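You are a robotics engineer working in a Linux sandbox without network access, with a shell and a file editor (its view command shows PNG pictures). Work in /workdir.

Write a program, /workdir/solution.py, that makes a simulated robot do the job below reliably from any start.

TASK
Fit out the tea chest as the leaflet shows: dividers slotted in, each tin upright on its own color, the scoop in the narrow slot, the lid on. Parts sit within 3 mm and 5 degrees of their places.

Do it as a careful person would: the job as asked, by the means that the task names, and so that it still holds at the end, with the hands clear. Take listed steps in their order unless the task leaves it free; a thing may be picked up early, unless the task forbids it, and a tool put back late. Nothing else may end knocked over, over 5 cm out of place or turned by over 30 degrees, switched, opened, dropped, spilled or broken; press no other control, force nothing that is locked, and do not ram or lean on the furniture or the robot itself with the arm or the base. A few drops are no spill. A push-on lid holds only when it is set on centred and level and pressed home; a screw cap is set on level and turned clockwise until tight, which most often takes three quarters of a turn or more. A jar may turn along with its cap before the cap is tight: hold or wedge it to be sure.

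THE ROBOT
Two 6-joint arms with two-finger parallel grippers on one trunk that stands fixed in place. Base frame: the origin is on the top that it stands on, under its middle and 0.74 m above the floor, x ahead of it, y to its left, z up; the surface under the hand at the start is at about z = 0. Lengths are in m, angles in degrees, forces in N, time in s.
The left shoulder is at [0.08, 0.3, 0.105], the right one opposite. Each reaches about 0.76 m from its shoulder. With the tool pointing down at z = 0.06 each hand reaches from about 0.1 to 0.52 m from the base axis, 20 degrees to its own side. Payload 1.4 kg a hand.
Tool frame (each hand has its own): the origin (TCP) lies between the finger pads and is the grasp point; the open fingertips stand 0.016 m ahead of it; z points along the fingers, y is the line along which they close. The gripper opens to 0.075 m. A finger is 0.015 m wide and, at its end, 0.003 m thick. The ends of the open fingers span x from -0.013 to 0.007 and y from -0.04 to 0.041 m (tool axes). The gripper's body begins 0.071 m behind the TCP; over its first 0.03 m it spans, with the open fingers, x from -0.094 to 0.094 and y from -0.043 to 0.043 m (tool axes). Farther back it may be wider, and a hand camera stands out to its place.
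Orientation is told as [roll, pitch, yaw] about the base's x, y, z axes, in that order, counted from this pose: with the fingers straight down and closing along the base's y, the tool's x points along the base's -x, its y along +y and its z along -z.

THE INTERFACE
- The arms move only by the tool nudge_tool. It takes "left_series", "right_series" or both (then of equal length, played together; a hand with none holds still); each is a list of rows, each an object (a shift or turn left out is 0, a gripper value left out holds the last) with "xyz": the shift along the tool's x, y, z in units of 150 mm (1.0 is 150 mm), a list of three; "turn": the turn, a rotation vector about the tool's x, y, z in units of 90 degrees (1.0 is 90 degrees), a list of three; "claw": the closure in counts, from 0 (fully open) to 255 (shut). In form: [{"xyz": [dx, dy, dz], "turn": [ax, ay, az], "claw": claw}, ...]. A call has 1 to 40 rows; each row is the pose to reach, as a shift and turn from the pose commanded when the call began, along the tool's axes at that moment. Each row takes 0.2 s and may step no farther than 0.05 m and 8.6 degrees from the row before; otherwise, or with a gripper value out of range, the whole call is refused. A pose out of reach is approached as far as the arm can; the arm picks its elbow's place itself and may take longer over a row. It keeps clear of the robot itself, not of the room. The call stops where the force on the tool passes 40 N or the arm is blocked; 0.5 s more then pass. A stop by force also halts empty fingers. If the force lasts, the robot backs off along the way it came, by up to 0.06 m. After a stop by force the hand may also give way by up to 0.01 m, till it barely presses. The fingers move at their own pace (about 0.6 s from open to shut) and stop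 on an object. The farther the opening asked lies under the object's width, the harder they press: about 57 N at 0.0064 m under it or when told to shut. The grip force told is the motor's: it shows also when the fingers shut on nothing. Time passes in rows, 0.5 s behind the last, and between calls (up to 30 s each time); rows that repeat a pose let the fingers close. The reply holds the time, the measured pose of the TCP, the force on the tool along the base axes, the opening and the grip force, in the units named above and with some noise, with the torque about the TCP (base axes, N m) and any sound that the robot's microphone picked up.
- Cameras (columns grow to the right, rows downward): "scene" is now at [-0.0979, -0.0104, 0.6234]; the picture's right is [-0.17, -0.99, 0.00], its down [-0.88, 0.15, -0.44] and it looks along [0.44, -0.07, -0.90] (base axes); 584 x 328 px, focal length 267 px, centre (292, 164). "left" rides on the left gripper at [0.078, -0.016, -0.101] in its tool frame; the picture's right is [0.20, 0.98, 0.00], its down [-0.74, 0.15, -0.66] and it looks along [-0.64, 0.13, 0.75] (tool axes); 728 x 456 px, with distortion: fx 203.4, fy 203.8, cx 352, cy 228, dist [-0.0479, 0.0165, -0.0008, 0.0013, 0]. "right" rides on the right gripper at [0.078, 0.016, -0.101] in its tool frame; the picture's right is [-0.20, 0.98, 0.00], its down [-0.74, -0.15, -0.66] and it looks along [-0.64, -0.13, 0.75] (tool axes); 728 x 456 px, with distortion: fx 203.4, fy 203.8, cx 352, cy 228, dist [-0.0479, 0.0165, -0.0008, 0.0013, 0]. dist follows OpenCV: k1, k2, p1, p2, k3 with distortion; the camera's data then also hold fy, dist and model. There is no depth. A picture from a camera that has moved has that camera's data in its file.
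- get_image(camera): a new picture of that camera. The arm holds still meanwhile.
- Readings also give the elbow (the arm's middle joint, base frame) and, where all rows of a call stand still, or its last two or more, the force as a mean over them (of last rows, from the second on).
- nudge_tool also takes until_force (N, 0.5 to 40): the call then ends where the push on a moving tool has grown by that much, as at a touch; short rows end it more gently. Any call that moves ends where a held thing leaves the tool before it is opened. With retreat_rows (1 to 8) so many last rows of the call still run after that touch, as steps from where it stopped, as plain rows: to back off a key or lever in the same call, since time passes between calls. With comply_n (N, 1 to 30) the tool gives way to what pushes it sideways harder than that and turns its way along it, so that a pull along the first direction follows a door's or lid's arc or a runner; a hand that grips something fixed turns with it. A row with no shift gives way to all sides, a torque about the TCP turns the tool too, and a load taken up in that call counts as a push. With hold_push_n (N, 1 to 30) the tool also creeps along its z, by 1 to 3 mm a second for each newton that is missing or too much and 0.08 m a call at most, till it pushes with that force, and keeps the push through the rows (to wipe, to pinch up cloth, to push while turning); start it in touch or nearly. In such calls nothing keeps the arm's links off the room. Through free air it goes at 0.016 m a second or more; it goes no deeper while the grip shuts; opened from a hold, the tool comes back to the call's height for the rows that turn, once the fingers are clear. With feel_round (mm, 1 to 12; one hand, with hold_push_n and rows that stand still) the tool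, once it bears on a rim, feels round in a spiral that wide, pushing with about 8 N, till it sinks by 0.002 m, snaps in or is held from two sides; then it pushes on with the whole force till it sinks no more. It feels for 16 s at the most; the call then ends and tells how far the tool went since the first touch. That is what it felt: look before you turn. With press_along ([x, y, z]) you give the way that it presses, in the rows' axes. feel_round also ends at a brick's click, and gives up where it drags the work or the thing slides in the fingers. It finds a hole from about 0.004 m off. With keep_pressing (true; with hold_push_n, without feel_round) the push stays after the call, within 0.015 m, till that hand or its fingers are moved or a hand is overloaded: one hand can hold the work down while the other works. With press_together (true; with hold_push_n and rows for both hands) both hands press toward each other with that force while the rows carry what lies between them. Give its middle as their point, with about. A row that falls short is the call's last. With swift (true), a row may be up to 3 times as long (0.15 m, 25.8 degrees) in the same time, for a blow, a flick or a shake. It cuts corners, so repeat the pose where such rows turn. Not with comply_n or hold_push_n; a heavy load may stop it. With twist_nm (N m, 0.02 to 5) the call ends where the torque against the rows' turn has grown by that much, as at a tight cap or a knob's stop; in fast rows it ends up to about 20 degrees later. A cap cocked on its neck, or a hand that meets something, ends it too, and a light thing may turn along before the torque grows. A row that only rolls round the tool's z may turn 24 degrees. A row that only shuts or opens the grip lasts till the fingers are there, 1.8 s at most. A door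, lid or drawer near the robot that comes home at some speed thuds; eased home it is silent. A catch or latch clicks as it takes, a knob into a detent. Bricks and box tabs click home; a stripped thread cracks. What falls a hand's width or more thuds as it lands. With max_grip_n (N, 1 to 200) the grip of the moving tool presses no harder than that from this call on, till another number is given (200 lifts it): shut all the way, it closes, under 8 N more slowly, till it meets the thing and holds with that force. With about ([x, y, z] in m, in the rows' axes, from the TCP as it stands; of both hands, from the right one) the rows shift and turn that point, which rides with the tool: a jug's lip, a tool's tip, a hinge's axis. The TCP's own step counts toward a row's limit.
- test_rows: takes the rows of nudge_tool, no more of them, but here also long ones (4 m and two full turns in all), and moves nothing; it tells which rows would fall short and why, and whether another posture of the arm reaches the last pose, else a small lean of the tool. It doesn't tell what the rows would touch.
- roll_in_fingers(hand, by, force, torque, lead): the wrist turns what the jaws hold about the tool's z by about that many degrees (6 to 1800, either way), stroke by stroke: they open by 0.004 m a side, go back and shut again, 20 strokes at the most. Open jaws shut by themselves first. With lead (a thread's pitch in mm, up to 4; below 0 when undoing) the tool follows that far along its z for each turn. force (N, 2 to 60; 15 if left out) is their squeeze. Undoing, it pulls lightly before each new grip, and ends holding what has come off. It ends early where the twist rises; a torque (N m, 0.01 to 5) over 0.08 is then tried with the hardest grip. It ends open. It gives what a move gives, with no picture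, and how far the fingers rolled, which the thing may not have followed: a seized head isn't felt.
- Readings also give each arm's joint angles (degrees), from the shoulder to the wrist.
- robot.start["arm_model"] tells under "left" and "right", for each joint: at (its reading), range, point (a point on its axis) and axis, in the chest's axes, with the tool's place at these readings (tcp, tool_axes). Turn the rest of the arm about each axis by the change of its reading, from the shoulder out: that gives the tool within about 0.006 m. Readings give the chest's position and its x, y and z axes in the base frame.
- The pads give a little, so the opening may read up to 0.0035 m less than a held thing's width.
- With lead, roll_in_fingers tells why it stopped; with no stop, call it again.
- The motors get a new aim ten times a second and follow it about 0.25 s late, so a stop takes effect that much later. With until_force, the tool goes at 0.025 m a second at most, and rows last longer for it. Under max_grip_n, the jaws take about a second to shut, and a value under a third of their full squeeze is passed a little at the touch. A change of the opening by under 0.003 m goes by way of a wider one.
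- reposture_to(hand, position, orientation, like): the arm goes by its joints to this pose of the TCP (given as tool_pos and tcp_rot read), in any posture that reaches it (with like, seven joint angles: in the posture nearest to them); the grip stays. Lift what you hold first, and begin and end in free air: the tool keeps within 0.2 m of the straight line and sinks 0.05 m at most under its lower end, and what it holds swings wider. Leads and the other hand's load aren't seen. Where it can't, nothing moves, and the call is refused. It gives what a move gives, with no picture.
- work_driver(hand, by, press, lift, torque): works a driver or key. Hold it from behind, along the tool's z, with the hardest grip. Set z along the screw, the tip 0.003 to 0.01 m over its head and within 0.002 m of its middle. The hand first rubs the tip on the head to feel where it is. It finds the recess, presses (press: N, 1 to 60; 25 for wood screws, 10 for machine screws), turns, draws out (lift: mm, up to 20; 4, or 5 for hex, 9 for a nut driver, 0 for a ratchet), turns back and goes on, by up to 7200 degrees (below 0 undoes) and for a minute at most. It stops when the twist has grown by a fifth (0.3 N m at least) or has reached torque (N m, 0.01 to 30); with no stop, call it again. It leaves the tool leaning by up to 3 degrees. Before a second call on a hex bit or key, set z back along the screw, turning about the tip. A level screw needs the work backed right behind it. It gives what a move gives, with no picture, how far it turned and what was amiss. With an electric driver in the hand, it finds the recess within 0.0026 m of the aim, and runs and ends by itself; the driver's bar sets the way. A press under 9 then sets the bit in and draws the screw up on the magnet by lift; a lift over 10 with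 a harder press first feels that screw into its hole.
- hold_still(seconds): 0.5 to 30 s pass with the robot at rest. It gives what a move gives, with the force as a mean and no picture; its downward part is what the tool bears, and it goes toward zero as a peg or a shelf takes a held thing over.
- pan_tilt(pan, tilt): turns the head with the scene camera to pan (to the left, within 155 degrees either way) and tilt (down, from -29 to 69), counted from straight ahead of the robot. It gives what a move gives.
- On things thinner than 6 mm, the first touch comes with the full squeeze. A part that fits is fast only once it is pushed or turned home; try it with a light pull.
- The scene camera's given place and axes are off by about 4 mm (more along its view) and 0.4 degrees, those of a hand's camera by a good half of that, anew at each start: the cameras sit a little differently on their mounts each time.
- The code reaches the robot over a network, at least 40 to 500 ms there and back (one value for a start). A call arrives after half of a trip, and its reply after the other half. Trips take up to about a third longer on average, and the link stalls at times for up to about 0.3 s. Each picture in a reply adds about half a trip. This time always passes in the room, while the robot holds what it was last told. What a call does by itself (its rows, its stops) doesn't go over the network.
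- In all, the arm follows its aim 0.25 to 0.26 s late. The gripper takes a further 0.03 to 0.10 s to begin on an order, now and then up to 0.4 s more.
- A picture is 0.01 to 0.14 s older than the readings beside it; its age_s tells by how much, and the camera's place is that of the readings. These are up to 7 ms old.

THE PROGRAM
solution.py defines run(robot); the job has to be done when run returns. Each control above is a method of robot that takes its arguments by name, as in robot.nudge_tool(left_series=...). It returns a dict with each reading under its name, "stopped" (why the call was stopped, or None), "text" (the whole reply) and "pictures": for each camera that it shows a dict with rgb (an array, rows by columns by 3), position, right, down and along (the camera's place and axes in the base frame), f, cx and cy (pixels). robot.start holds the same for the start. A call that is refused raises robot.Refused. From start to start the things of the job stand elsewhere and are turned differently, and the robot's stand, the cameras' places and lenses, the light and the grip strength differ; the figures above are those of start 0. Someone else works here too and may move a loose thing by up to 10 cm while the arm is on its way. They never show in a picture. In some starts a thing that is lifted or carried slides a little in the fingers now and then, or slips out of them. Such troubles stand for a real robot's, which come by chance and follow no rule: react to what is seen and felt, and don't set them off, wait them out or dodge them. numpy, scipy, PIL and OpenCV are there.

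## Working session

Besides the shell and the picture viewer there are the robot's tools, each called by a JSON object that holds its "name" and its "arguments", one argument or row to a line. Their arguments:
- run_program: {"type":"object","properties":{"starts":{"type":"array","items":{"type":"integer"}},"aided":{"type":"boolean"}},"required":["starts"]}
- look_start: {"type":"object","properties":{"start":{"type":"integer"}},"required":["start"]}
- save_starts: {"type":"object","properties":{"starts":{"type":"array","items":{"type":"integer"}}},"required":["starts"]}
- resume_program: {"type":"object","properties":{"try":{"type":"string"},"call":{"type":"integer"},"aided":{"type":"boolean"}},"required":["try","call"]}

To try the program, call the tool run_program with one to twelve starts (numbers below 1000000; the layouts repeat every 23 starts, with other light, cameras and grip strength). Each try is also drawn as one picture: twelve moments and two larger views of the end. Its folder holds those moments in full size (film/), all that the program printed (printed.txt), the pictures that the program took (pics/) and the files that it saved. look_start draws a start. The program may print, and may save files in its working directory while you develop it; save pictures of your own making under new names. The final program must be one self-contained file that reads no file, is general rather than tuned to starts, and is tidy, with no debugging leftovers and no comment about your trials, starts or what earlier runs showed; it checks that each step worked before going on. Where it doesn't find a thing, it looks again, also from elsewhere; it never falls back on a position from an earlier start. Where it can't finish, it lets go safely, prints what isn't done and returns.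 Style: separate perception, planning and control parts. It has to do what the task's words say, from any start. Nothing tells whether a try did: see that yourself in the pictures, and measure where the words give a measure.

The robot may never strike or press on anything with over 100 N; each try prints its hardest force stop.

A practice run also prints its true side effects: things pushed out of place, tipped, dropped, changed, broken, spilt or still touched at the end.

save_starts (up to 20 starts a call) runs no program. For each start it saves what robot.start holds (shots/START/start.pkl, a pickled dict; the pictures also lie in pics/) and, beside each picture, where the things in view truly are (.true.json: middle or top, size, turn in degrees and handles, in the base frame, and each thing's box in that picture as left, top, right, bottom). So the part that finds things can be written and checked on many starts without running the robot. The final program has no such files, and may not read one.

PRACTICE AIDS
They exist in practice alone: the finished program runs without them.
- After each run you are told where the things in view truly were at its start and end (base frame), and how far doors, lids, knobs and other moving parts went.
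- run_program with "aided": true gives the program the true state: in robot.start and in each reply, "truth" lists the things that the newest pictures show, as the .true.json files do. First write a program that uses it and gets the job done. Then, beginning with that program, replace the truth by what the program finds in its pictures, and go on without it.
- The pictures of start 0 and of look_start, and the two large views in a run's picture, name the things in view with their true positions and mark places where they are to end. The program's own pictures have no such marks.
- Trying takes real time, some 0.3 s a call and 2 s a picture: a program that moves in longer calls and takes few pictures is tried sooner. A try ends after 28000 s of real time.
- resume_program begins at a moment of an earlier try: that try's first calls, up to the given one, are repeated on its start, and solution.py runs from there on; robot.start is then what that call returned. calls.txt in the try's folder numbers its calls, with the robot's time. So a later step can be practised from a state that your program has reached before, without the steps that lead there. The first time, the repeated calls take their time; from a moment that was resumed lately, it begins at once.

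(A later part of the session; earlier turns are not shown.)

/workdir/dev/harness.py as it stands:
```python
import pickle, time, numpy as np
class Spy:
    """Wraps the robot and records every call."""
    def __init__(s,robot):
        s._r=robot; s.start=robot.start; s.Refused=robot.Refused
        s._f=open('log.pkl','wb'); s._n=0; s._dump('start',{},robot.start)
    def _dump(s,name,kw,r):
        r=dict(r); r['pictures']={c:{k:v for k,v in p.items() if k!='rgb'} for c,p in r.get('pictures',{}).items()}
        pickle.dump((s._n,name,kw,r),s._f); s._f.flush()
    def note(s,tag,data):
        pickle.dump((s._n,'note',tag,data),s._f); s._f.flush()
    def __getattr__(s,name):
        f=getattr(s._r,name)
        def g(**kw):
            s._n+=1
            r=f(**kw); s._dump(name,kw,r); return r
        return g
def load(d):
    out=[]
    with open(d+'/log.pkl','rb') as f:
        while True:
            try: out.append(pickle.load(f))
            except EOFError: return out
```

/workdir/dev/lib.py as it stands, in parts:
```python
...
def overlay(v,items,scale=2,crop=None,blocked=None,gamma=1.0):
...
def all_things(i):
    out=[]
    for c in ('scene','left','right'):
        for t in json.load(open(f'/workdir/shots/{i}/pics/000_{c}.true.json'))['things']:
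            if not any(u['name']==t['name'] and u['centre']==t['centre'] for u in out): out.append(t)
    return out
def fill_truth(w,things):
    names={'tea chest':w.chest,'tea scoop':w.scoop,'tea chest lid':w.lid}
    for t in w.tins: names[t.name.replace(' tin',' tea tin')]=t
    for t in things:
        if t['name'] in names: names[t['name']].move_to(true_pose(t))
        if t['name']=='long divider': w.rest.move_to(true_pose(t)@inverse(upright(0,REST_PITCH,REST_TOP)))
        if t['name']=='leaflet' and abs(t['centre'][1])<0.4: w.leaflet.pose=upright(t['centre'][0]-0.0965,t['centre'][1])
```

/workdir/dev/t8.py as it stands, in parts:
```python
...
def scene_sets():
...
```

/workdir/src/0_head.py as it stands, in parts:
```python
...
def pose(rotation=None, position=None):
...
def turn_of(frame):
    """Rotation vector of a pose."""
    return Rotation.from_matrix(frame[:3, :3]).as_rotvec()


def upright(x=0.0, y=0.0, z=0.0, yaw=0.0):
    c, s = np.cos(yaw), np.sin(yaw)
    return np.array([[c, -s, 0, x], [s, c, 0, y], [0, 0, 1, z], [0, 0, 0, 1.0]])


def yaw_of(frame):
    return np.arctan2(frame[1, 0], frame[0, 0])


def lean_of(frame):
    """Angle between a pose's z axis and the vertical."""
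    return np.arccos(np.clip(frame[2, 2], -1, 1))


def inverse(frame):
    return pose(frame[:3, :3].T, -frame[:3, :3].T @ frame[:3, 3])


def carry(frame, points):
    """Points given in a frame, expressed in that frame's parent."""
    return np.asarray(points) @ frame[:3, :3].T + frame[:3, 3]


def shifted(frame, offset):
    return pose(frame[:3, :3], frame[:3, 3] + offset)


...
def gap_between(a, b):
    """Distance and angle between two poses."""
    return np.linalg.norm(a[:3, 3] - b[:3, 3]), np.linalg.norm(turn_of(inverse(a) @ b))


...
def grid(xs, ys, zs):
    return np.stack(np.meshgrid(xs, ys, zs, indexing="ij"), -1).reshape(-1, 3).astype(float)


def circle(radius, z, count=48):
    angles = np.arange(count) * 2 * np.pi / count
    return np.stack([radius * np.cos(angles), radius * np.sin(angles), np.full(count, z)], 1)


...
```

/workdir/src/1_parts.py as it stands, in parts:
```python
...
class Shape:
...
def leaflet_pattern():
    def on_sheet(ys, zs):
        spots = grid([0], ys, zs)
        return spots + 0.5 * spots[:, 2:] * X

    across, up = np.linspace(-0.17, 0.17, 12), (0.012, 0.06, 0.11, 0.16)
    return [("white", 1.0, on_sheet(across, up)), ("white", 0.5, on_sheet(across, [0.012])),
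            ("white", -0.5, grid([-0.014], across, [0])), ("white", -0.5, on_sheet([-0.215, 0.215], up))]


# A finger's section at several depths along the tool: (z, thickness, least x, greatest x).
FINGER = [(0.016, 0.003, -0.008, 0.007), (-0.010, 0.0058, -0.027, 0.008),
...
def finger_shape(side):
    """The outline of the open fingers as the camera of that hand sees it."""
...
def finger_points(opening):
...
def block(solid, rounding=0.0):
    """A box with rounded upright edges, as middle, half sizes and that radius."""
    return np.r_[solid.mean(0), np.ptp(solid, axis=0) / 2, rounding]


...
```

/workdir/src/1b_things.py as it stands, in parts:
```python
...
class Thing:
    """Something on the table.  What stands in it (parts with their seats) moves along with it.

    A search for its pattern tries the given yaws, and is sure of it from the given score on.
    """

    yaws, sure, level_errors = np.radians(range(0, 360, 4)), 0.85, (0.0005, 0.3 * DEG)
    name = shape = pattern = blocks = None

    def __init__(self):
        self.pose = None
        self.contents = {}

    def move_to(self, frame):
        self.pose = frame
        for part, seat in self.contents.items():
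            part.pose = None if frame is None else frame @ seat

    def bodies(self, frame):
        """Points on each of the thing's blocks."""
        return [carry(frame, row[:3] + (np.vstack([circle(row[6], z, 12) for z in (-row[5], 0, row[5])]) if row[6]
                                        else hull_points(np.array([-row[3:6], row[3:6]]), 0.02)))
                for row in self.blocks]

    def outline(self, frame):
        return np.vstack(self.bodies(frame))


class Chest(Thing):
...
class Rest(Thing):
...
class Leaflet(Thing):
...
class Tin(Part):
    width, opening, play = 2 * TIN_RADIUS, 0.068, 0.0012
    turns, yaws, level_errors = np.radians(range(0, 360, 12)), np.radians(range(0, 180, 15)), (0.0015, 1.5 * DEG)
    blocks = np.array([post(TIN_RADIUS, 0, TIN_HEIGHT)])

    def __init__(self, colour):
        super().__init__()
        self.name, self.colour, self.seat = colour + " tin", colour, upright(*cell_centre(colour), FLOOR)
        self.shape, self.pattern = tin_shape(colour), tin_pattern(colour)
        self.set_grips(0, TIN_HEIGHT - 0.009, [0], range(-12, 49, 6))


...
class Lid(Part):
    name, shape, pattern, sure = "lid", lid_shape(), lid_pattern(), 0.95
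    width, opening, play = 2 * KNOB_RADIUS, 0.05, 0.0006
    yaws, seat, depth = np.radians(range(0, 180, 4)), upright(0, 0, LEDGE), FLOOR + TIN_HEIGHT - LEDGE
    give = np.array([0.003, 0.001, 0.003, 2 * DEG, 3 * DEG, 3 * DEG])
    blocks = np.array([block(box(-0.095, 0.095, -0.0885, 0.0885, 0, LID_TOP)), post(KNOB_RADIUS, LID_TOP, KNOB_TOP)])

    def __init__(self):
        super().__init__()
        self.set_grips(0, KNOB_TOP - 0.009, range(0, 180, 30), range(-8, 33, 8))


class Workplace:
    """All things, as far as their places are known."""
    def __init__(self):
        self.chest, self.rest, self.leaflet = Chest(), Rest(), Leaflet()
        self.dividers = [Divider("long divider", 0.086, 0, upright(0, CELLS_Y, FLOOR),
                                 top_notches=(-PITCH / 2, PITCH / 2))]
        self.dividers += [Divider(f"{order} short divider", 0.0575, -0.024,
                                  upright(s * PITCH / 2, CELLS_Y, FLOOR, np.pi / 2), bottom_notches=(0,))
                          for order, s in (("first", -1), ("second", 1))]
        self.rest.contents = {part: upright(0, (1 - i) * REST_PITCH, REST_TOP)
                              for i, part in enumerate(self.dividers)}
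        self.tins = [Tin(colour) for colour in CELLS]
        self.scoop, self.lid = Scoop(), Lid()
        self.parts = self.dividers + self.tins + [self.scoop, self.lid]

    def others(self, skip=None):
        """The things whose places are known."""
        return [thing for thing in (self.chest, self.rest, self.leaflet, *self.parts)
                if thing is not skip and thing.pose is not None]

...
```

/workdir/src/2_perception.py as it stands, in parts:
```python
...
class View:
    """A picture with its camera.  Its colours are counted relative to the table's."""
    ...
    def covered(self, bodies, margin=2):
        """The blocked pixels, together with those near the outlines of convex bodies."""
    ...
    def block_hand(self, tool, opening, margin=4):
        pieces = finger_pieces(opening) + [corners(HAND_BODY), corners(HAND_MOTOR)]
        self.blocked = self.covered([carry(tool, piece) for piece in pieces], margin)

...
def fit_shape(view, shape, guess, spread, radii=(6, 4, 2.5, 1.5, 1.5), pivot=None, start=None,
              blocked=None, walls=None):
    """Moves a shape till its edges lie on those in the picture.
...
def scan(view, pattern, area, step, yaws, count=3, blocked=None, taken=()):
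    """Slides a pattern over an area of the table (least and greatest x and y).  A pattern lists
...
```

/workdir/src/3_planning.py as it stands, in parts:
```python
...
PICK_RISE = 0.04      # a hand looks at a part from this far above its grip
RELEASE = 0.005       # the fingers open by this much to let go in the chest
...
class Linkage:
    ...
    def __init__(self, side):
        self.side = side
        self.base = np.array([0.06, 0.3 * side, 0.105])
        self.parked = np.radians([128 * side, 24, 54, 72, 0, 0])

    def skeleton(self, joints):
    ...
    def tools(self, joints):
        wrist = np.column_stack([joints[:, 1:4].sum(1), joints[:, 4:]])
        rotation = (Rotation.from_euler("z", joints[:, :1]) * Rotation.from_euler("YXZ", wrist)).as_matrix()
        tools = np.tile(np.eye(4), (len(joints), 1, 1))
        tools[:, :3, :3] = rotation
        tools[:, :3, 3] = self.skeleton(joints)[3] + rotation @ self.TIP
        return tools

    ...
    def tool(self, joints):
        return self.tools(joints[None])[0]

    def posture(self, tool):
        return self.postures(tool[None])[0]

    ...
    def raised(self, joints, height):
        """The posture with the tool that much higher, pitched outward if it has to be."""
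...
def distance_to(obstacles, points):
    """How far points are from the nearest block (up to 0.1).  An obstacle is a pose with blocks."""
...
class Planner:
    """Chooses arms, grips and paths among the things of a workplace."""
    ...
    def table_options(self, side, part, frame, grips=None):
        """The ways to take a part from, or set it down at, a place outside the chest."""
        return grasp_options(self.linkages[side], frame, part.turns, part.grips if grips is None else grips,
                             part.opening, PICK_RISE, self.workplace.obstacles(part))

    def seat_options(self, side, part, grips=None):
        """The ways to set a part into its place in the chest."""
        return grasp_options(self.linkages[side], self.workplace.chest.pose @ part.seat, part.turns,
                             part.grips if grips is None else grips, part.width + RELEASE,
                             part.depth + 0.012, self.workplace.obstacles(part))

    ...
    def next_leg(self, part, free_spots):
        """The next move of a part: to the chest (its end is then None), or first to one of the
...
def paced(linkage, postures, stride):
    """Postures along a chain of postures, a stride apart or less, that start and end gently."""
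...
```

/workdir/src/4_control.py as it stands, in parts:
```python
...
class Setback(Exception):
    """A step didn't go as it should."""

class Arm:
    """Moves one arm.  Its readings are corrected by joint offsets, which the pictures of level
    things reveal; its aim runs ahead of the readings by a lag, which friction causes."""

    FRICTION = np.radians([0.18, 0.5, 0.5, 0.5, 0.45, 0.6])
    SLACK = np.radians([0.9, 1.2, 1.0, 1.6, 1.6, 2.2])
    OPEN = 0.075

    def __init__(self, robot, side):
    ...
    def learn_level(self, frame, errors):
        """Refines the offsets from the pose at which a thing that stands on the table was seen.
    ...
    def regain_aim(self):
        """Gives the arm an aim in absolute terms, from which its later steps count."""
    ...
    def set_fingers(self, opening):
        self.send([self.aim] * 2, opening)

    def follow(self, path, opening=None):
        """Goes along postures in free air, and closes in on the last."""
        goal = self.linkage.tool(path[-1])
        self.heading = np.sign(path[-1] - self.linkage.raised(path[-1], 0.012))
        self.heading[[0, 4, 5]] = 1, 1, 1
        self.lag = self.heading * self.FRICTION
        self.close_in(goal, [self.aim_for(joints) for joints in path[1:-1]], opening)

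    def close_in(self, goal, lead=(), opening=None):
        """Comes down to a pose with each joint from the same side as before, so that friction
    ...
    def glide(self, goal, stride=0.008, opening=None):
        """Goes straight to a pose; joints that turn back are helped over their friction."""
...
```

View /workdir/view/a.png

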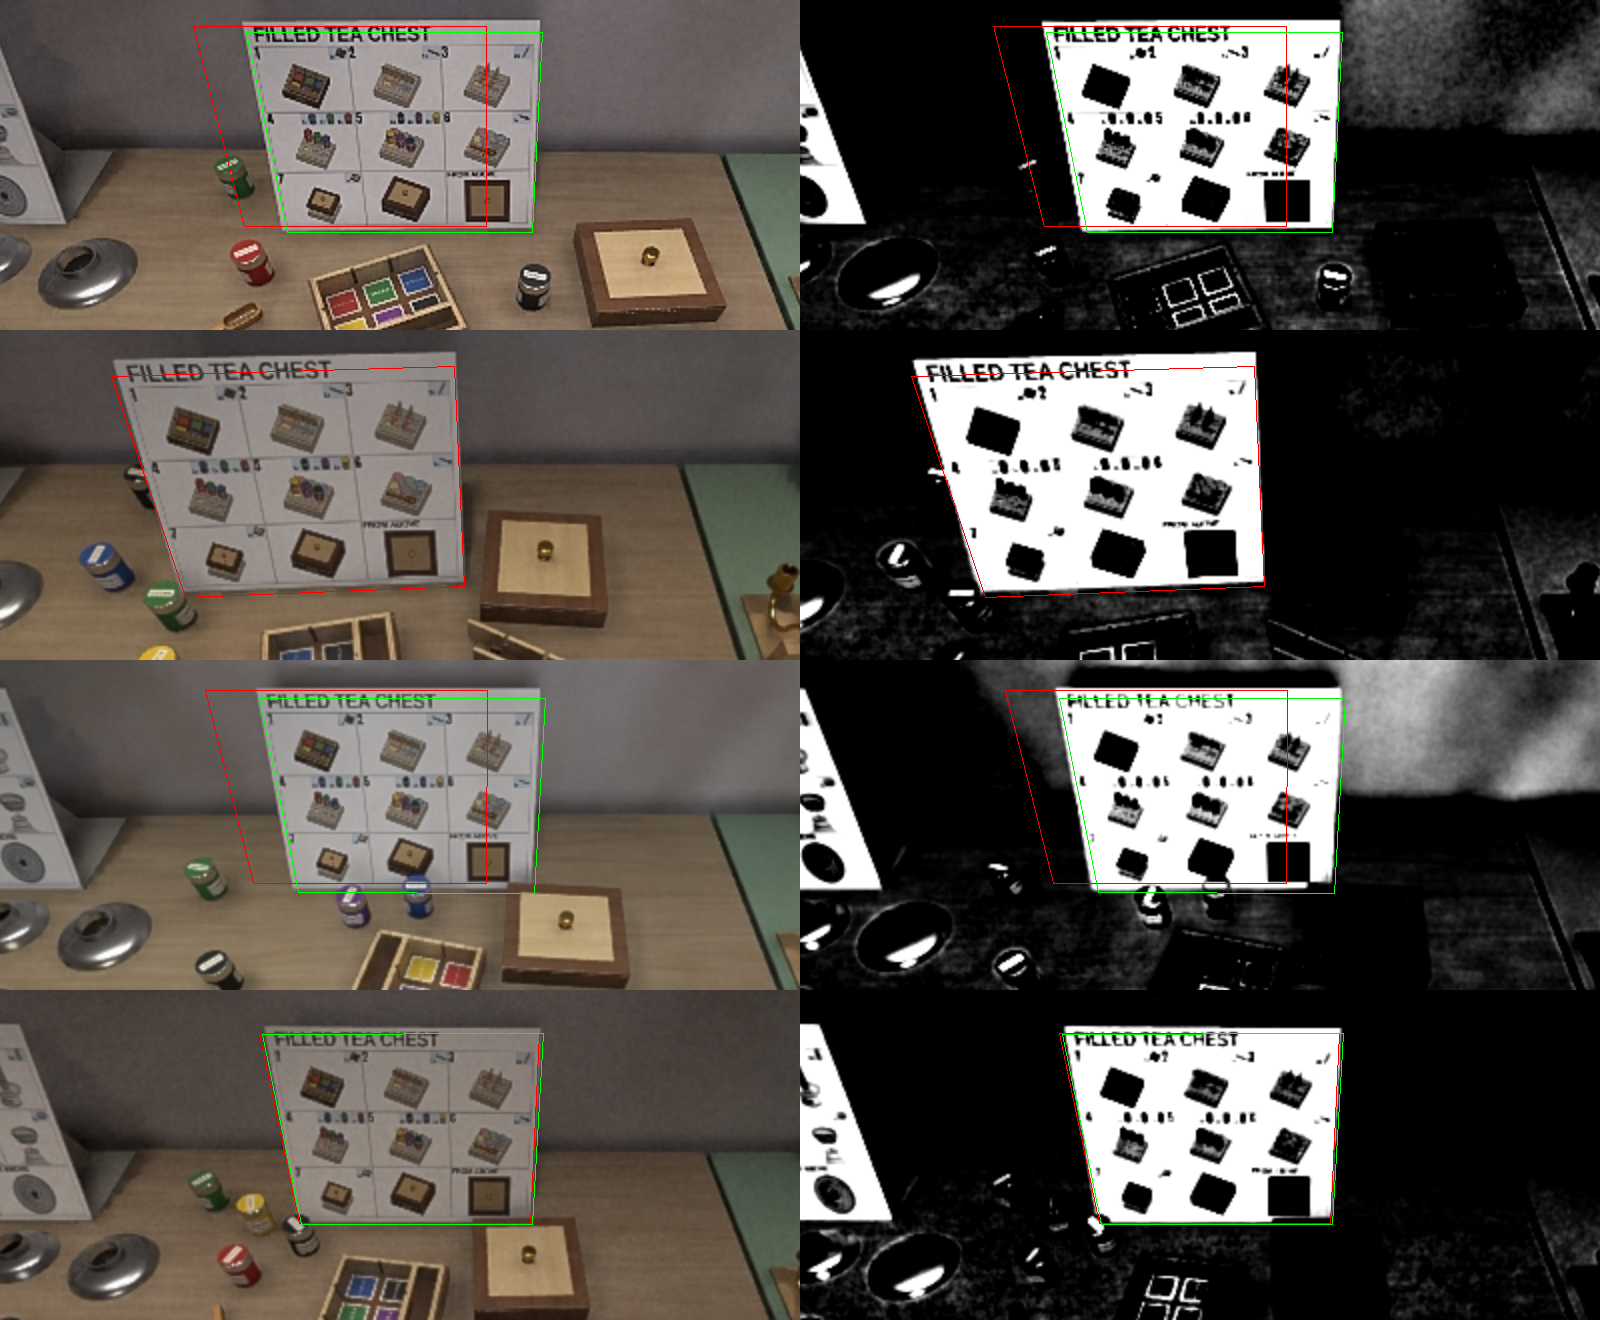

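```bash
cd /workdir && python - <<'E'
s=open('src/1_parts.py').read()
a=s.index("    across, up = np.linspace"); b=s.index("# A finger's section")
s=s[:a]+'''    across, up = np.linspace(-0.18, 0.18, 12), np.linspace(0.02, 0.16, 6)
    return [("white", 0.4, on_sheet(across, [0.012])), ("white", -0.4, grid([-0.012], across, [0])),
            ("white", 0.6, on_sheet([-0.2, -0.19, 0.19, 0.2], up)),
            ("white", -0.6, on_sheet([-0.232, -0.222, 0.222, 0.232], up))]


'''+s[b:]
open('src/1_parts.py','w').write(s)
s=open('src/1b_things.py').read()
s=s.replace("self.chest, self.rest, self.leaflet = Chest(), Rest(), Leaflet()","self.chest, self.rest, self.leaflets = Chest(), Rest(), []").replace("self.rest, self.leaflet, *self.parts","self.rest, *self.leaflets, *self.parts")
open('src/1b_things.py','w').write(s)
s=open('dev/lib.py').read()
s=s.replace("abs(t['centre'][1])<0.4: w.leaflet.pose=upright(t['centre'][0]-0.0965,t['centre'][1])","abs(t['centre'][1])<0.4 and not w.leaflets: w.leaflets=[Leaflet()]; w.leaflets[0].pose=upright(t['centre'][0]-0.0965,t['centre'][1])")
open('dev/lib.py','w').write(s)
E
cat > dev/t9.py <<'E'
from t8 import *
for i,vs in scene_sets():
    w=Workplace(); fill_truth(w,all_things(i)); v=vs[0]; out=[]; taken=[]
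    for k in range(4):
        s,T=scan(v,Leaflet.pattern,((.3,.65),(-1.0,1.1)),.005,Leaflet.yaws,1,taken=taken)[0]
        taken.append((T,np.array([block(box(-.4,.4,-.42,.42,0,.1))]))); out.append((s,T))
    print(i,w.leaflets and w.leaflets[0].pose[:2,3],[(round(s,2),*T[:2,3].round(3).tolist(),round(np.degrees(yaw_of(T)))) for s,T in out])
E
python dev/t9.py
```

```text
0 [ 0.472 -0.13 ] [(0.92, 0.475, -0.13, 0), (0.91, 0.47, 0.655, 0), (0.19, 0.65, 1.09, 6), (0.14, 0.325, -1.0, -3)]
1 [] [(0.94, 0.515, 0.25, -3), (0.67, 0.505, -0.77, 3), (0.49, 0.54, 0.995, -9), (0.13, 0.43, -0.315, -9)]
2 [] [(0.94, 0.52, -0.27, 0), (0.92, 0.505, 0.505, 0), (0.21, 0.64, 1.0, 3), (0.16, 0.65, -0.705, -9)]
3 [] [(0.96, 0.52, -0.175, 0), (0.89, 0.525, 0.6, -3), (0.21, 0.65, 1.095, 3), (0.16, 0.445, -0.67, -12)]
4 [0.515 0.126] [(0.96, 0.515, 0.13, 0), (0.52, 0.53, 0.925, 0), (0.51, 0.51, -0.895, -3), (0.16, 0.455, -0.455, -3)]
5 [] [(0.92, 0.525, 0.02, 0), (0.87, 0.515, 0.805, -3), (0.6, 0.535, -0.985, 3), (0.15, 0.475, -0.55, -3)]
6 [] [(0.94, 0.515, -0.145, 0), (0.92, 0.51, 0.605, 0), (0.21, 0.595, 1.07, 3), (0.09, 0.65, -0.58, -6)]
7 [0.522 0.12 ] [(0.96, 0.52, 0.115, 0), (0.63, 0.52, 0.9, -3), (0.62, 0.51, -0.89, 0), (0.13, 0.445, -0.43, -9)]
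8 [] [(0.93, 0.53, 0.03, 3), (0.78, 0.52, 0.82, 0), (0.56, 0.525, -0.98, 0), (0.16, 0.475, -0.545, -3)]
9 [] [(0.94, 0.445, 0.25, 3), (0.6, 0.52, -0.775, 0), (0.4, 0.535, 1.025, -3), (0.14, 0.45, -0.32, -9)]
10 [0.522 0.12 ] [(0.86, 0.525, 0.12, 3), (0.59, 0.53, 0.91, -3), (0.59, 0.52, -0.875, 0), (0.13, 0.45, -0.41, -9)]
11 [] [(0.93, 0.5, 0.02, -6), (0.92, 0.505, 0.8, 0), (0.68, 0.51, -0.985, 0), (0.16, 0.455, -0.545, -3)]
12 [0.522 0.12 ] [(0.91, 0.53, 0.12, 3), (0.62, 0.53, 0.905, -3), (0.61, 0.505, -0.87, 0), (0.14, 0.435, -0.405, -9)]
13 [] [(0.95, 0.525, -0.175, 0), (0.92, 0.52, 0.6, 0), (0.21, 0.6, 1.06, 3), (0.11, 0.65, -0.61, -9)]
14 [] [(0.95, 0.52, -0.235, 0), (0.91, 0.52, 0.505, 0), (0.21, 0.625, 0.98, 12), (0.15, 0.645, -0.67, -9)]
15 [] [(0.96, 0.525, -0.275, 0), (0.93, 0.515, 0.5, 0), (0.19, 0.6, 0.96, 3), (0.11, 0.64, -0.71, -9)]
16 [0.522 0.12 ] [(0.92, 0.525, 0.12, 0), (0.57, 0.53, 0.895, -3), (0.57, 0.515, -0.88, 3), (0.12, 0.435, -0.42, -6)]
17 [] [(0.92, 0.52, 0.025, 0), (0.59, 0.52, 0.815, 0), (0.44, 0.53, -0.98, 6), (0.15, 0.44, -0.55, 3)]
18 [] [(0.97, 0.515, 0.015, 0), (0.64, 0.52, 0.81, 3), (0.45, 0.53, -0.99, 9), (0.14, 0.46, -0.56, -3)]
19 [ 0.522 -0.18 ] [(0.94, 0.505, -0.18, 0), (0.92, 0.515, 0.6, 0), (0.2, 0.6, 1.065, 3), (0.16, 0.515, -0.81, -3)]
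20 [] [(0.94, 0.495, -0.265, 0), (0.91, 0.515, 0.51, 0), (0.21, 0.625, -0.7, -9), (0.2, 0.63, 0.995, 12)]
21 [0.522 0.12 ] [(0.94, 0.52, 0.12, 0), (0.6, 0.515, 0.9, 0), (0.58, 0.53, -0.885, 3), (0.14, 0.47, -0.455, -3)]
22 [] [(0.93, 0.525, 0.5, 0), (0.89, 0.535, -0.29, 3), (0.18, 0.61, 0.96, 3), (0.16, 0.65, -0.72, -12)]
```

```bash
cd /workdir && cat > src/2b_eyes.py <<'E'


TABLE_AREA = ((0.0, 0.72), (-0.78, 0.75))


def around(frame, reach):
    return [(middle - reach, middle + reach) for middle in frame[:2, 3]]


def stood_up(frame, height):
    """The upright pose on the table that keeps a thing's point at that height in place."""
    return upright(*carry(frame, height * Z)[:2], 0, yaw_of(frame))


class Eyes:
    """Takes pictures, finds the things in them and keeps the workplace up to date."""

    def __init__(self, robot, arms, workplace):
        self.robot, self.arms, self.workplace = robot, arms, workplace
        self.told_mounts, self.mounts = {}, {}
        self.rough = set()      # things that only the scene camera has placed
        for arm in arms.values():
            self.find_mount(arm)

    def picture(self, camera):
        return View(self.robot.get_image(camera=camera)["pictures"][camera])

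    def find_mount(self, arm):
        """Measures where the camera sits on the hand, by the open fingers in its picture."""
        view = View(self.robot.start["pictures"][arm.name])
        view._relative = np.log(view.relative)
        fit = fit_shape(view, finger_shape(arm.side), arm.tool, [0.002] * 3 + [0.25 * DEG] * 3,
                        (8, 5, 3, 2, 1.5), view.pose)
        self.told_mounts[arm.side] = inverse(arm.tool) @ view.pose
        self.mounts[arm.side] = inverse(fit.pose if fit.support > 0.5 else arm.tool) @ view.pose

    def block_robot(self, view, skip=None):
        bodies = [np.vstack([circle(0.042, z, 12) for z in (0, 0.03)]),
                  np.vstack([circle(0.018, z, 12) for z in (0, 0.42)])]
        for arm in self.arms.values():
            if arm is not skip:
                bodies += arm.linkage.bodies(arm.joints, arm.width)
        view.blocked = view.covered(bodies, 1)

    def scene_view(self, pan):
        self.robot.pan_tilt(pan=pan, tilt=57)
        view = self.picture("scene")
        self.block_robot(view)
        return view

    def hand_view(self, arm):
        view = self.picture(arm.name)
        arm.reading = arm.linkage.posture(view.pose @ inverse(self.told_mounts[arm.side]))
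        view.pose = arm.tool @ self.mounts[arm.side]
        view.block_hand(arm.tool, arm.width)
        return view

    def sightings(self, view, thing, area=TABLE_AREA, step=0.003, count=1, blocked=None, avoid=()):
        """The best scores of a thing's pattern, with their poses, where no other thing stands."""
        taken = [(other.pose, other.blocks) for other in self.workplace.others(thing)
                 if other not in thing.contents and all(other is not arm.part for arm in self.arms.values())]
        return scan(view, thing.pattern, area, step, thing.yaws, count, blocked, taken + list(avoid))

    def find_leaflets(self, view):
        self.workplace.leaflets, avoid = [], []
        for _ in range(3):
            leaflet = Leaflet()
            score, leaflet.pose = scan(view, leaflet.pattern, ((0.3, 0.65), (-1.0, 1.1)), 0.005, leaflet.yaws,
                                       1, taken=avoid)[0]
            if score > 0.35:
                self.workplace.leaflets.append(leaflet)
                avoid.append((leaflet.pose, np.array([block(box(-0.4, 0.4, -0.42, 0.42, 0, 0.1))])))
        self.rough.update(self.workplace.leaflets)

    def hiding(self, view, thing):
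        """The pixels in which a thing may be hidden by others."""
        eye, bodies = view.pose[:3, 3], []
        for other in self.workplace.others(thing):
            if other in thing.contents:
                if isinstance(other, Tin):
                    bodies.append(carry(other.pose, np.vstack([circle(TIN_RADIUS, z, 16) for z in (0.035, TIN_HEIGHT)])))
            elif any(other is arm.part for arm in self.arms.values()):
                bodies += other.bodies(other.pose)
            elif np.linalg.norm(other.pose[:2, 3] - eye[:2]) < np.linalg.norm(thing.pose[:2, 3] - eye[:2]):
                bodies += other.bodies(other.pose)
        return view.covered(bodies, 3)

    def measure(self, view, thing, reach):
        """The best fit of a thing's shape, within a reach of the place where it is thought to be."""
        blocked, shape = self.hiding(view, thing), thing.shape
        guesses = [thing.pose]
        if reach:
            for score, frame in self.sightings(view, thing, around(thing.pose, reach), 0.002, 3, blocked):
                if score > 0.5 * thing.sure:
                    guesses += [thing.alike(frame @ upright(yaw=yaw)) for yaw in thing.lookalikes]
        spread = [0.006] * 3 + [2 * DEG] * 3
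        return max((fit_shape(view, shape, guess, spread, blocked=blocked) for guess in guesses),
                   key=lambda fit: fit.points * fit.support)

    def locate(self, arm, view, thing, reaches=(0.04, 0.13)):
        """Measures a thing that stands on the table, and with it the arm's errors.  Gives the
        thing's pose as seen, which is exact with respect to the hand."""
        for reach in reaches:
            fit = self.measure(view, thing, reach)
            if fit.support > thing.enough and fit.points > 20 and lean_of(fit.pose) < 9 * DEG:
                break
        else:
            raise Lost(thing)
        seen = arm.learn_level(fit.pose, thing.level_errors)
        view.pose = arm.tool @ self.mounts[arm.side]
        if arm.part is not None:
            arm.part.pose = arm.tool @ arm.held
        frame = stood_up(seen, RIM)
        drift = frame[:3, 3] - thing.pose[:3, 3]
        if thing in self.rough and np.linalg.norm(drift) < 0.03:
            for other in self.rough:
                other.move_to(shifted(other.pose, 0.7 * drift))
        self.rough.discard(thing)
        thing.move_to(frame)
        return seen

    def check_neighbours(self, view, thing):
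        """Looks whether the loose things near a thing still stand where they did."""
        for other in self.workplace.others(thing):
            near = np.linalg.norm(other.pose[:2, 3] - thing.pose[:2, 3]) < 0.25
            held = any(other is arm.part for arm in self.arms.values())
            if near and not held and self.workplace.holder(other) is other and not isinstance(other, Leaflet):
                score, frame = self.sightings(view, other, around(other.pose, 0.12))[0]
                if score > other.sure and gap_between(frame, other.pose)[0] > 0.015:
                    other.move_to(other.alike(frame))

    def locate_in(self, view, part, holder_pose, frame, spread):
        """The best fit of a part that stands in the chest or the rest, near the given pose."""
        holder = self.workplace.holder(part)
        return fit_shape(view, part.shape, frame, spread, (3, 2, 1.5, 1.5))

    def locate_held(self, arm, view):
        """Measures how the part lies in the fingers."""
        part, chest = arm.part, self.workplace.chest
        walls = (chest.pose, chest.shape.solids)
        fits = []
        for x, z, pitch in SLIDES:
            start = np.array([x, 0, z, 0, pitch, 0])
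            fits.append(fit_shape(view, part.shape, arm.tool @ arm.held, part.give, (5, 3, 2, 1.5, 1.5), arm.tool,
                                  start, walls=walls))
            if fits[-1].support > 0.75:
                break
        fit = max(fits, key=lambda fit: fit.points * fit.support)
        if fit.support < 0.35:
            raise Setback(f"the {part.name} can't be seen in the fingers")
        arm.held, part.pose = inverse(arm.tool) @ fit.pose, fit.pose


SLIDES = [(0, 0, 0)] + [(x, z, pitch * DEG) for x, z, pitch in
                        ((0, 0.005, 0), (0, 0, 7), (0, 0, -7), (0.005, 0, 0), (-0.005, 0, 0), (0, -0.004, 0),
                         (0, 0.005, 7), (0, 0.005, -7), (0, 0.01, 0), (0, 0, 14), (0, 0, -14))]
E
python - <<'E'
s=open('/workdir/src/1b_things.py').read()
s=s.replace('''    name = shape = pattern = blocks = None
''','''    turns, lookalikes, enough = (0,), (0,), 0.5
    name = shape = pattern = blocks = None
''',1)
s=s.replace('''    def bodies(self, frame):''','''    def alike(self, frame):
        """Of the poses that look like the given one, the one turned most like the thing's."""
        return max((frame @ upright(yaw=yaw) for yaw in self.turns), key=lambda f: f[:3, 0] @ self.pose[:3, 0])

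    def bodies(self, frame):''',1)
s=s.replace('turns, yaws, level_errors = np.radians(range(0, 360, 12))','turns, yaws, level_errors = np.radians(range(0, 360, 15))')
s=s.replace('''    give = np.array([0.003, 0.001''','''    lookalikes = (0, np.pi / 2)
    give = np.array([0.003, 0.001''')
open('/workdir/src/1b_things.py','w').write(s)
s=open('/workdir/src/4_control.py').read()
s=s.replace('''class Arm:''','''class Lost(Setback):
    """A thing isn't where it was thought to be."""

    def __init__(self, thing):
        super().__init__(f"the {thing.name} isn't where it was")
        self.thing = thing


class Arm:''',1)
open('/workdir/src/4_control.py','w').write(s)
s=open('/workdir/src/3_planning.py').read()
s=s.replace('''        self.parked = np.radians([128 * side, 24, 54, 72, 0, 0])
''','''        self.parked = self.aloft(128 * DEG * side)

    @staticmethod
    def aloft(swing):
        """A posture in which the arm can swing over everything on the table."""
        return np.r_[swing, np.radians([24, 54, 72, 0, 0])]
''')
open('/workdir/src/3_planning.py','w').write(s)
E
cat > src/5_job.py <<'E'


# ======================================================================================
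# The job
# ======================================================================================

CARRY_HEIGHT = 0.085      # of a part's foot, when it comes over the chest


def stray(points, a, b):
    """How far points of a thing lie apart at two of its poses: sideways and in height."""
    gaps = carry(a, points) - carry(b, points)
    return np.linalg.norm(gaps[:, :2], axis=1).max(), np.abs(gaps[:, 2]).max()


class Job:
    def __init__(self, robot):
        self.robot, self.workplace = robot, Workplace()
        self.arms = {side: Arm(robot, side) for side in (1, -1)}
        self.planner = Planner(self.workplace)
        self.eyes = Eyes(robot, self.arms, self.workplace)

    # ---- getting about

    def travel(self, arm, joints, opening=None):
        self.park(self.arms[-arm.side])
        self.go(arm, joints, opening)

    def go(self, arm, joints, opening=None):
        if not arm.aim_known:
            arm.regain_aim()
        linkage, start, end = arm.linkage, arm.joints, joints
        lead, tail = [], []
        if start[0] * arm.side > 100 * DEG:
            start = linkage.aloft(end[0])
            lead = paced(linkage, [arm.joints, start], 0.012)
        if end[0] * arm.side > 100 * DEG:
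            end = linkage.aloft(start[0])
            tail = paced(linkage, [end, joints], 0.012)
        load = None if arm.part is None else arm.part.outline(arm.held)
        path = self.planner.path(arm.side, start, end, max(arm.width, opening or 0), load, arm.part)
        arm.follow([*lead, *path, *tail], opening)

    def park(self, arm):
        if np.abs(arm.joints - arm.linkage.parked).max() > 8 * DEG:
            self.go(arm, arm.linkage.parked)

    # ---- finding things

    def survey(self, things):
        """Finds things with the scene camera."""
        for arm in self.arms.values():
            self.park(arm)
        best = {thing: (0, None) for thing in things}
        for thing in things:
            thing.move_to(None)
        for pan in (0, 25, -25):
            view = self.eyes.scene_view(pan)
            if not self.workplace.leaflets:
                self.eyes.find_leaflets(view)
            for thing in things:
                if best[thing][0] < thing.sure:
                    best[thing] = max(best[thing], self.eyes.sightings(view, thing)[0], key=lambda s: s[0])
                    thing.move_to(best[thing][1])
                    self.eyes.rough.add(thing)
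            if all(best[thing][0] >= thing.sure for thing in things):
                break
        print({t.name: round(best[t][0], 2) for t in things})

    def free_spots(self, part):
        if isinstance(part, Divider):
            return []
        obstacles, spots = self.workplace.obstacles(part) + TRUNK, []
        for x, y, _ in grid(np.arange(0.12, 0.47, 0.05), np.arange(-0.3, 0.12, 0.05), [0]):
            for yaw in [0] if isinstance(part, Tin) else np.radians(range(0, 360, 45)):
                if distance_to(obstacles, part.outline(upright(x, y, 0, yaw))).min() > 0.02:
                    spots.append(upright(x, y, 0, yaw))
        return spots[::max(1, len(spots) // 40)]

    # ---- handling

    def look_at(self, arm, part, reaches=(0.04, 0.13)):
        view = self.eyes.hand_view(arm)
        holder = self.workplace.holder(part)
        self.eyes.locate(arm, view, holder, reaches)
        if holder is not part:
            fit = fit_shape(view, part.shape, part.pose, [0.002, 0.001, 0.001, DEG, DEG, DEG], (3, 2, 1.5, 1.5))
            if fit.support < 0.4:
                raise Lost(part)
            part.pose = upright(*carry(fit.pose, DIVIDER_HEIGHT * Z)[:2], part.pose[2, 3], yaw_of(fit.pose))
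        return view

    def pick(self, arm, part, leg):
        before = part.pose
        self.travel(arm, arm.linkage.posture(shifted(leg.start, PICK_RISE * Z)), part.opening)
        view = self.look_at(arm, part)
        self.eyes.check_neighbours(view, self.workplace.holder(part))
        grasp = self.planner.table_options(arm.side, part, part.pose, leg.grip[None])[0]
        if gap_between(before, part.pose)[0] > 0.03 or not np.isfinite(grasp.cost):
            return False
        grip = inverse(part.pose) @ grasp.tool
        arm.close_in(shifted(grasp.tool, 0.024 * Z))
        self.look_at(arm, part, (0, 0.04))
        tips = finger_points(part.opening)[:16]
        if stray(tips, arm.tool, part.pose @ grip)[0] > 0.003:
            arm.close_in(shifted(part.pose @ grip, 0.024 * Z))
        for attempt in range(3):
            arm.glide(part.pose @ grip)
            self.look_at(arm, part, (0, 0.04))
            print("  at grip", np.round(np.array(stray(tips, arm.tool, part.pose @ grip)) * 1000, 1))
            if max(stray(tips, arm.tool, part.pose @ grip)) < 0.0025:
                break
        held = inverse(arm.tool) @ part.pose
        arm.set_fingers(0)
        print("  width", arm.width)
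        if not part.width - 0.004 < arm.width < part.width + 0.003:
            raise Setback(f"the fingers missed the {part.name}")
        nominal = inverse(grip)
        slide = held[:3, 3] - nominal[:3, 3] + (held[:3, :3] - nominal[:3, :3]) @ grip[:3, 3]
        arm.part, arm.held = part, shifted(nominal, slide * [1, 0, 1])
        self.workplace.holder(part).contents.pop(part, None)
        arm.glide(shifted(arm.tool, 0.03 * Z))
        return True

    def let_go(self, arm, opening, rise):
        part, arm.part = arm.part, None
        arm.set_fingers(opening)
        arm.glide(shifted(arm.tool, rise * Z))

    def set_down(self, arm, part, spot):
        grasp = self.planner.table_options(arm.side, part, spot, inverse(arm.held)[None])[0]
        self.travel(arm, arm.linkage.posture(shifted(grasp.tool, PICK_RISE * Z)))
        arm.glide(shifted(grasp.tool, -0.004 * Z))
        part.pose = spot
        self.let_go(arm, part.opening, PICK_RISE)

    def sight(self, arm, reaches=(0,0.04, 0.13)):
        """The chest as the hand sees it, with the part in the fingers measured anew."""
        view = self.eyes.hand_view(arm)
        self.eyes.locate_held(arm, view)
        return self.eyes.locate(arm, view, self.workplace.chest, reaches)

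    def seat(self, arm, part):
        chest, foot = self.workplace.chest, part.outline(upright())
        foot = foot[foot[:, 2] < 0.001]
        for _ in range(3):
            grasp = self.planner.seat_options(arm.side, part, inverse(arm.held)[None])[0]
            print("  seat cost", grasp.cost)
            seat, before = inverse(chest.pose) @ grasp.tool @ arm.held, chest.pose
            self.travel(arm, arm.linkage.raised(arm.linkage.posture(grasp.tool), CARRY_HEIGHT - FLOOR))
            seen = self.sight(arm, (0.04, 0.13))
            if stray(foot, before @ seat, chest.pose @ seat)[0] < 0.015:
                break

        def goal(height):
            return seen @ shifted(seat, height * Z) @ inverse(arm.held)

        def report(tag, height):
            e = inverse(seat) @ inverse(seen) @ part.pose
            print("  ", tag, (e[:3, 3] * 1000 - [0, 0, height * 1000]).round(2), np.degrees(turn_of(e)).round(2))

        entry = part.depth + 0.004
        if not isinstance(part, Divider):
            arm.close_in(arm.linkage.tool(arm.linkage.raised(arm.linkage.posture(goal(0)), CARRY_HEIGHT - FLOOR - 0.008)))
        for _ in range(5):
            arm.close_in(goal(entry))
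            seen = self.sight(arm)
            report("entry", entry)
            if stray(foot, part.pose, seen @ seat)[0] < part.play:
                break
        arm.glide(goal(part.depth - 0.008), 0.004)
        seen = self.sight(arm)
        report("in", part.depth - 0.008)
        arm.glide(goal(-0.006), 0.005)
        seen = self.sight(arm)
        report("down", 0)
        if stray(foot, part.pose, seen @ seat)[1] > 0.003:
            raise Setback(f"the {part.name} didn't go in")
        chest.contents[part] = part.seat
        chest.move_to(chest.pose)
        self.let_go(arm, part.width + RELEASE if isinstance(part, (Tin, Scoop)) else part.opening, 0.045)

    def fit_in(self, part):
        for _ in range(5):
            leg = self.planner.next_leg(part, lambda: self.free_spots(part))
            arm = self.arms[leg.side]
            print(part.name, arm.name, "relay" if leg.end is not None else "")
            if not self.pick(arm, part, leg):
                continue
            if leg.end is None:
                return self.seat(arm, part)
            self.set_down(arm, part, leg.end)

    def run(self):
        w = self.workplace
        self.survey([w.chest, w.lid, w.rest, *w.tins, w.scoop])
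        for part in w.parts[:-1]:
            self.fit_in(part)
        for arm in self.arms.values():
            self.park(arm)


def run(robot):
    Job(robot).run()
E
cat > dev/debug.py <<'E'
"""dev wrapper: runs the src program with logging and overlays"""
import lib, time, traceback, os, pickle
from lib import *
from harness import Spy
def go(robot, main=None):
    spy=Spy(robot); os.makedirs('ov',exist_ok=True); t0=time.time()
    pic0=Eyes.picture
    def picture(self,camera):
        p=self.robot.get_image(camera=camera)['pictures'][camera]; v=View(p); v.pic=p; v.cam=camera; v.name=f'{spy._n:03d}'; v.items=[]; return v
    Eyes.picture=picture
    last={}
    def flush():
        v=last.pop('v',None)
        if v is not None and v.items:
            cv2.imwrite(f'ov/{v.name}.jpg',overlay(v,v.items,2,blocked=v.blocked),[1,88])
    def add(v,shape,T):
        if last.get('v') is not v: flush()
        last['v']=v; v.items.append((shape,T))
    m0=Eyes.measure
    def measure(self,view,thing,reach):
        f=m0(self,view,thing,reach); add(view,thing.shape,f.pose@np.eye(4)); view.items[-1]=(thing.shape,inverse(view.pose)@f.pose)
        d=inverse(thing.pose)@f.pose
        print(f'    [{view.name}] {thing.name} r{reach} sup {f.support:.2f} n {f.points} d',(d[:3,3]*1000).round(1),np.degrees(turn_of(d)).round(1)); return f
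    Eyes.measure=measure
    f0=lib.fit_shape
    state={}
    def fit_shape_(view,shape,*a,**k):
        f=f0(view,shape,*a,**k); state.setdefault('fits',[]).append(f); return f
    lib.fit_shape=fit_shape_
    h0=Eyes.locate_held
    def locate_held(self,arm,view,*a,**k):
        old=arm.held; state['fits']=[]
        try: return h0(self,arm,view,*a,**k)
        finally:
            f=max(state['fits'],key=lambda f:f.points*f.support); add(view,arm.part.shape,inverse(view.pose)@f.pose); d=(inverse(arm.tool)@f.pose)@inverse(old)
            print(f'    [{view.name}] held sup {f.support:.2f} n {f.points} tries {len(state["fits"])} d',(d[:3,3]*1000).round(1),np.degrees(turn_of(d)).round(1))
    Eyes.locate_held=locate_held
    ov0=overlay
    def flush():
        v=last.pop('v',None)
        if v is not None and v.items:
            cv2.imwrite(f'ov/{v.name}.jpg',ov0(v,[(s,v.pose@T) for s,T in v.items],2),[1,88])
    try: (main or lib.run)(spy)
    except Exception: traceback.print_exc(file=sys.stdout)
    flush(); print('real time',round(time.time()-t0))
E
cat > solution.py <<'E'
import sys; sys.path.insert(0,'/workdir/dev')
import debug
def run(robot): debug.go(robot)
E
cat > dev/t9.py <<'E'
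from lib import *
import time
w=Workplace(); fill_truth(w,all_things(8)); p=Planner(w)
for part in w.parts[:1]+w.tins[:2]:
    leg=p.next_leg(part,lambda:[]); k=p.linkages[leg.side]; t0=time.time()
    g=k.posture(shifted(leg.start,.04*Z)); path=p.path(leg.side,k.aloft(g[0]),g,part.opening); print(len(path),time.time()-t0,k.tools(path)[::4,:3,3])
E
python dev/t9.py
```

```text
26 0.013583183288574219 [[ 0.434 -0.074  0.226]
 [ 0.408 -0.098  0.205]
 [ 0.377 -0.125  0.182]
 [ 0.346 -0.151  0.159]
 [ 0.315 -0.177  0.136]
 [ 0.283 -0.202  0.112]
 [ 0.251 -0.226  0.088]]
13 0.00902247428894043 [[ 0.452 -0.108  0.226]
 [ 0.453 -0.107  0.185]
 [ 0.45  -0.108  0.139]
 [ 0.443 -0.111  0.099]]
16 0.010320425033569336 [[0.485 0.2   0.226]
 [0.467 0.205 0.19 ]
 [0.442 0.211 0.152]
 [0.412 0.218 0.118]]
```

{"name": "run_program", "arguments": {
  "starts": [8],
  "aided": true
}}

```text
start 8: the program ran to its end; ended at 69 s after 32 calls; force stops 1, the hardest at 46 N; side effects: tc long is still touched; picture: runs/011_start8/film.png
truly, at the start (base frame, m): tea chest middle [0.261, -0.021, 0.023], turned 83.0 degrees; long divider middle [0.247, -0.229, 0.027], turned -94.0 degrees; short divider middle [0.211, -0.227, 0.027], turned -94.0 degrees; short divider middle [0.175, -0.224, 0.027], turned -94.0 degrees; red tea tin middle [0.424, 0.084, 0.03], turned -6.0 degrees; green tea tin middle [0.392, 0.223, 0.03], turned 75.0 degrees; blue tea tin middle [0.445, -0.11, 0.03], turned -131.0 degrees; yellow tea tin middle [0.207, 0.186, 0.03], turned 43.0 degrees; purple tea tin middle [0.477, 0.357, 0.03], turned 39.0 degrees; black tea tin middle [0.359, 0.387, 0.03], turned -110.0 degrees; tea scoop middle [0.208, 0.311, 0.009], turned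 33.0 degrees; tea chest lid middle [0.435, -0.335, 0.032], turned 65.0 degrees; divider rest middle [0.211, -0.227, 0.01], turned -94.0 degrees; large tier middle [0.42, 0.52, 0.017], turned -90.0 degrees; small tier middle [0.255, 0.51, 0.017], turned -90.0 degrees; candelabra arm middle [0.349, -0.616, 0.051], turned 0.0 degrees
truly, at the end (base frame, m): tea chest middle [0.261, -0.021, 0.023], turned 83.0 degrees; long divider middle [0.24, -0.013, 0.046], turned -96.0 degrees; short divider middle [0.213, -0.226, 0.027], turned -95.0 degrees; short divider middle [0.177, -0.224, 0.027], turned -94.0 degrees; red tea tin middle [0.424, 0.084, 0.03], turned -6.0 degrees; green tea tin middle [0.392, 0.223, 0.03], turned 75.0 degrees; blue tea tin middle [0.445, -0.11, 0.03], turned -131.0 degrees; yellow tea tin middle [0.207, 0.186, 0.03], turned 43.0 degrees; purple tea tin middle [0.477, 0.357, 0.03], turned 39.0 degrees; black tea tin middle [0.359, 0.387, 0.03], turned -110.0 degrees; tea scoop middle [0.208, 0.311, 0.009], turned 33.0 degrees; tea chest lid middle [0.435, -0.335, 0.032], turned 65.0 degrees; divider rest middle [0.213, -0.226, 0.01], turned -95.0 degrees; leaflet middle [0.619, 0.02, 0.133], turned -90.0 degrees
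rip [2.6 0.4]
    [015] divider rest r0 sup 0.76 n 520 d [-0.  -0.1  0. ] [-0.  0.  0.]
  at grip [2.4 0.7]
  width 0.0042
  seat cost 0.016874078368422234
    [019] held sup 0.80 n 97 tries 1 d [0.9 0.1 3.9] [-0.1 -0.6 -0.1]
    [019] chest r0.04 sup 0.89 n 875 d [3.7 4.9 1.3] [-0.  -0.8 -3. ]
    [021] held sup 0.79 n 95 tries 1 d [ 0.7  0.2 -1.6] [ 0.  -0.5 -0.1]
    [021] chest r0 sup 0.91 n 851 d [ 0.4  0.3 -0.4] [ 0.1 -0.3  0. ]
   entry [0.92 0.79 4.05] [ 0.2  -0.01 -0.02]
    [023] held sup 0.82 n 99 tries 1 d [ 1.1  0.3 -1.6] [ 0.3 -1.4  0.1]
    [023] chest r0 sup 0.90 n 839 d [ 0.5  0.4 -0.6] [ 0.1 -0.1 -0. ]
   entry [-0.17  1.44  3.03] [ 0.44  1.16 -0.25]
    [025] held sup 0.87 n 107 tries 1 d [ 0.6 -0.   0.8] [ 0.2 -0.2  0.6]
    [025] chest r0 sup 0.90 n 832 d [0.1 0.9 0.1] [ 0.1 -0.1  0.1]
   entry [-0.46  2.56 -1.13] [ 0.73 -0.01 -0.65]
    [027] held sup 0.82 n 99 tries 1 d [ 0.6  0.3 -2.5] [ 0.1 -2.2 -0.3]
    [027] chest r0 sup 0.89 n 837 d [-0.8 -0.3  0.6] [ 0.   0.1 -0. ]
   entry [-7.77  0.25  0.11] [-0.14  3.08  0.2 ]
    [029] held sup 0.81 n 99 tries 1 d [ 0.  -0.   0.5] [ 0. -1.  0.]
    [029] chest r0 sup 0.89 n 834 d [-1.9  0.1  0.2] [-0.   0.4  0. ]
   entry [-8.28  0.23 -0.78] [-0.59  2.69 -0.01]
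    [031] held sup 0.73 n 91 tries 12 d [-0.5 -0.5  4.2] [-0.2 -4.4  0.9]
    [031] chest r0 sup 0.90 n 816 d [-0.6 -0.2 -0.7] [-0.1  0.3  0. ]
   in [-4.85  0.09 -6.15] [-0.26  4.27 -1.01]
Traceback (most recent call last):
  File "/workdir/dev/debug.py", line 43, in go
    try: (main or lib.run)(spy)
         ~~~~~~~~~~~~~~~~~^^^^^
  File "/workdir/src/5_job.py", line 204, in run
    Job(robot).run()
    ~~~~~~~~~~~~~~^^
  File "/workdir/src/5_job.py", line 198, in run
    self.fit_in(part)
    ~~~~~~~~~~~^^^^^^
  File "/workdir/src/5_job.py", line 191, in fit_in
    return self.seat(arm, part)
           ~~~~~~~~~^^^^^^^^^^^
  File "/workdir/src/5_job.py", line 174, in seat
    arm.glide(goal(-0.006), 0.005)
    ~~~~~~~~~^^^^^^^^^^^^^^^^^^^^^
  File "/workdir/src/4_control.py", line 136, in glide
    self.send(aims + aims[-1:], opening)
    ~~~~~~~~~^^^^^^^^^^^^^^^^^^^^^^^^^^^
  File "/workdir/src/4_control.py", line 95, in send
    raise Setback(f"the {self.name} arm was stopped: {reply['stopped'] or 'out of reach'}")
lib.Setback: the right arm was stopped: stopped in row 9 (right hand): the force on the tool passed its limit at 46 N (the readings are from after the stop); the commanded pose is now the measured one
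real time 50
```

```bash
cd /workdir && head -20 runs/011_start8/printed.txt; cat > dev/ov.py <<'E'
import sys,glob,cv2,numpy as np
d=sys.argv[1]; names=sys.argv[2].split(','); cols=int(sys.argv[3]) if len(sys.argv)>3 else 2; sc=float(sys.argv[4]) if len(sys.argv)>4 else .6
crop=[int(x) for x in sys.argv[5].split(',')] if len(sys.argv)>5 else None
ims=[]
for n in names:
    im=cv2.imread(glob.glob(f'/workdir/runs/{d}*/ov/{int(n):03d}.jpg')[0])
    if crop: im=im[crop[1]:crop[3],crop[0]:crop[2]].copy(); cv2.putText(im,n,(4,20),0,.7,(0,255,255),2)
    ims.append(cv2.resize(im,None,fx=sc,fy=sc,interpolation=cv2.INTER_AREA))
while len(ims)%cols: ims.append(ims[0]*0)
cv2.imwrite('/workdir/view/a.png',np.vstack([np.hstack(ims[i:i+cols]) for i in range(0,len(ims),cols)]))
E
python dev/ov.py 011 19,23,27,31 2 1 330,200,1130,912
```

```text
{'chest': 1.14, 'lid': 1.18, 'divider rest': 1.05, 'blue tin': 0.99, 'green tin': 0.99, 'red tin': 1.02, 'black tin': 1.04, 'purple tin': 0.99, 'yellow tin': 1.01, 'scoop': 0.95}
long divider right 
    [009] divider rest r0.04 sup 0.84 n 601 d [-9.3 -5.4  0.7] [ 0.3  0.2 -4.3]
    [011] divider rest r0 sup 0.80 n 565 d [-0.  -0.8  0.2] [-0.2  0.3 -0.1]
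    [013] divider rest r0 sup 0.75 n 510 d [ 0.1  0.  -0.3] [-0.2  0.2 -0.2]
  at grip [2.6 0.4]
    [015] divider rest r0 sup 0.76 n 520 d [-0.  -0.1  0. ] [-0.  0.  0.]
  at grip [2.4 0.7]
  width 0.0042
  seat cost 0.016874078368422234
    [019] held sup 0.80 n 97 tries 1 d [0.9 0.1 3.9] [-0.1 -0.6 -0.1]
    [019] chest r0.04 sup 0.89 n 875 d [3.7 4.9 1.3] [-0.  -0.8 -3. ]
    [021] held sup 0.79 n 95 tries 1 d [ 0.7  0.2 -1.6] [ 0.  -0.5 -0.1]
    [021] chest r0 sup 0.91 n 851 d [ 0.4  0.3 -0.4] [ 0.1 -0.3  0. ]
   entry [0.92 0.79 4.05] [ 0.2  -0.01 -0.02]
    [023] held sup 0.82 n 99 tries 1 d [ 1.1  0.3 -1.6] [ 0.3 -1.4  0.1]
    [023] chest r0 sup 0.90 n 839 d [ 0.5  0.4 -0.6] [ 0.1 -0.1 -0. ]
   entry [-0.17  1.44  3.03] [ 0.44  1.16 -0.25]
    [025] held sup 0.87 n 107 tries 1 d [ 0.6 -0.   0.8] [ 0.2 -0.2  0.6]
    [025] chest r0 sup 0.90 n 832 d [0.1 0.9 0.1] [ 0.1 -0.1  0.1]
```

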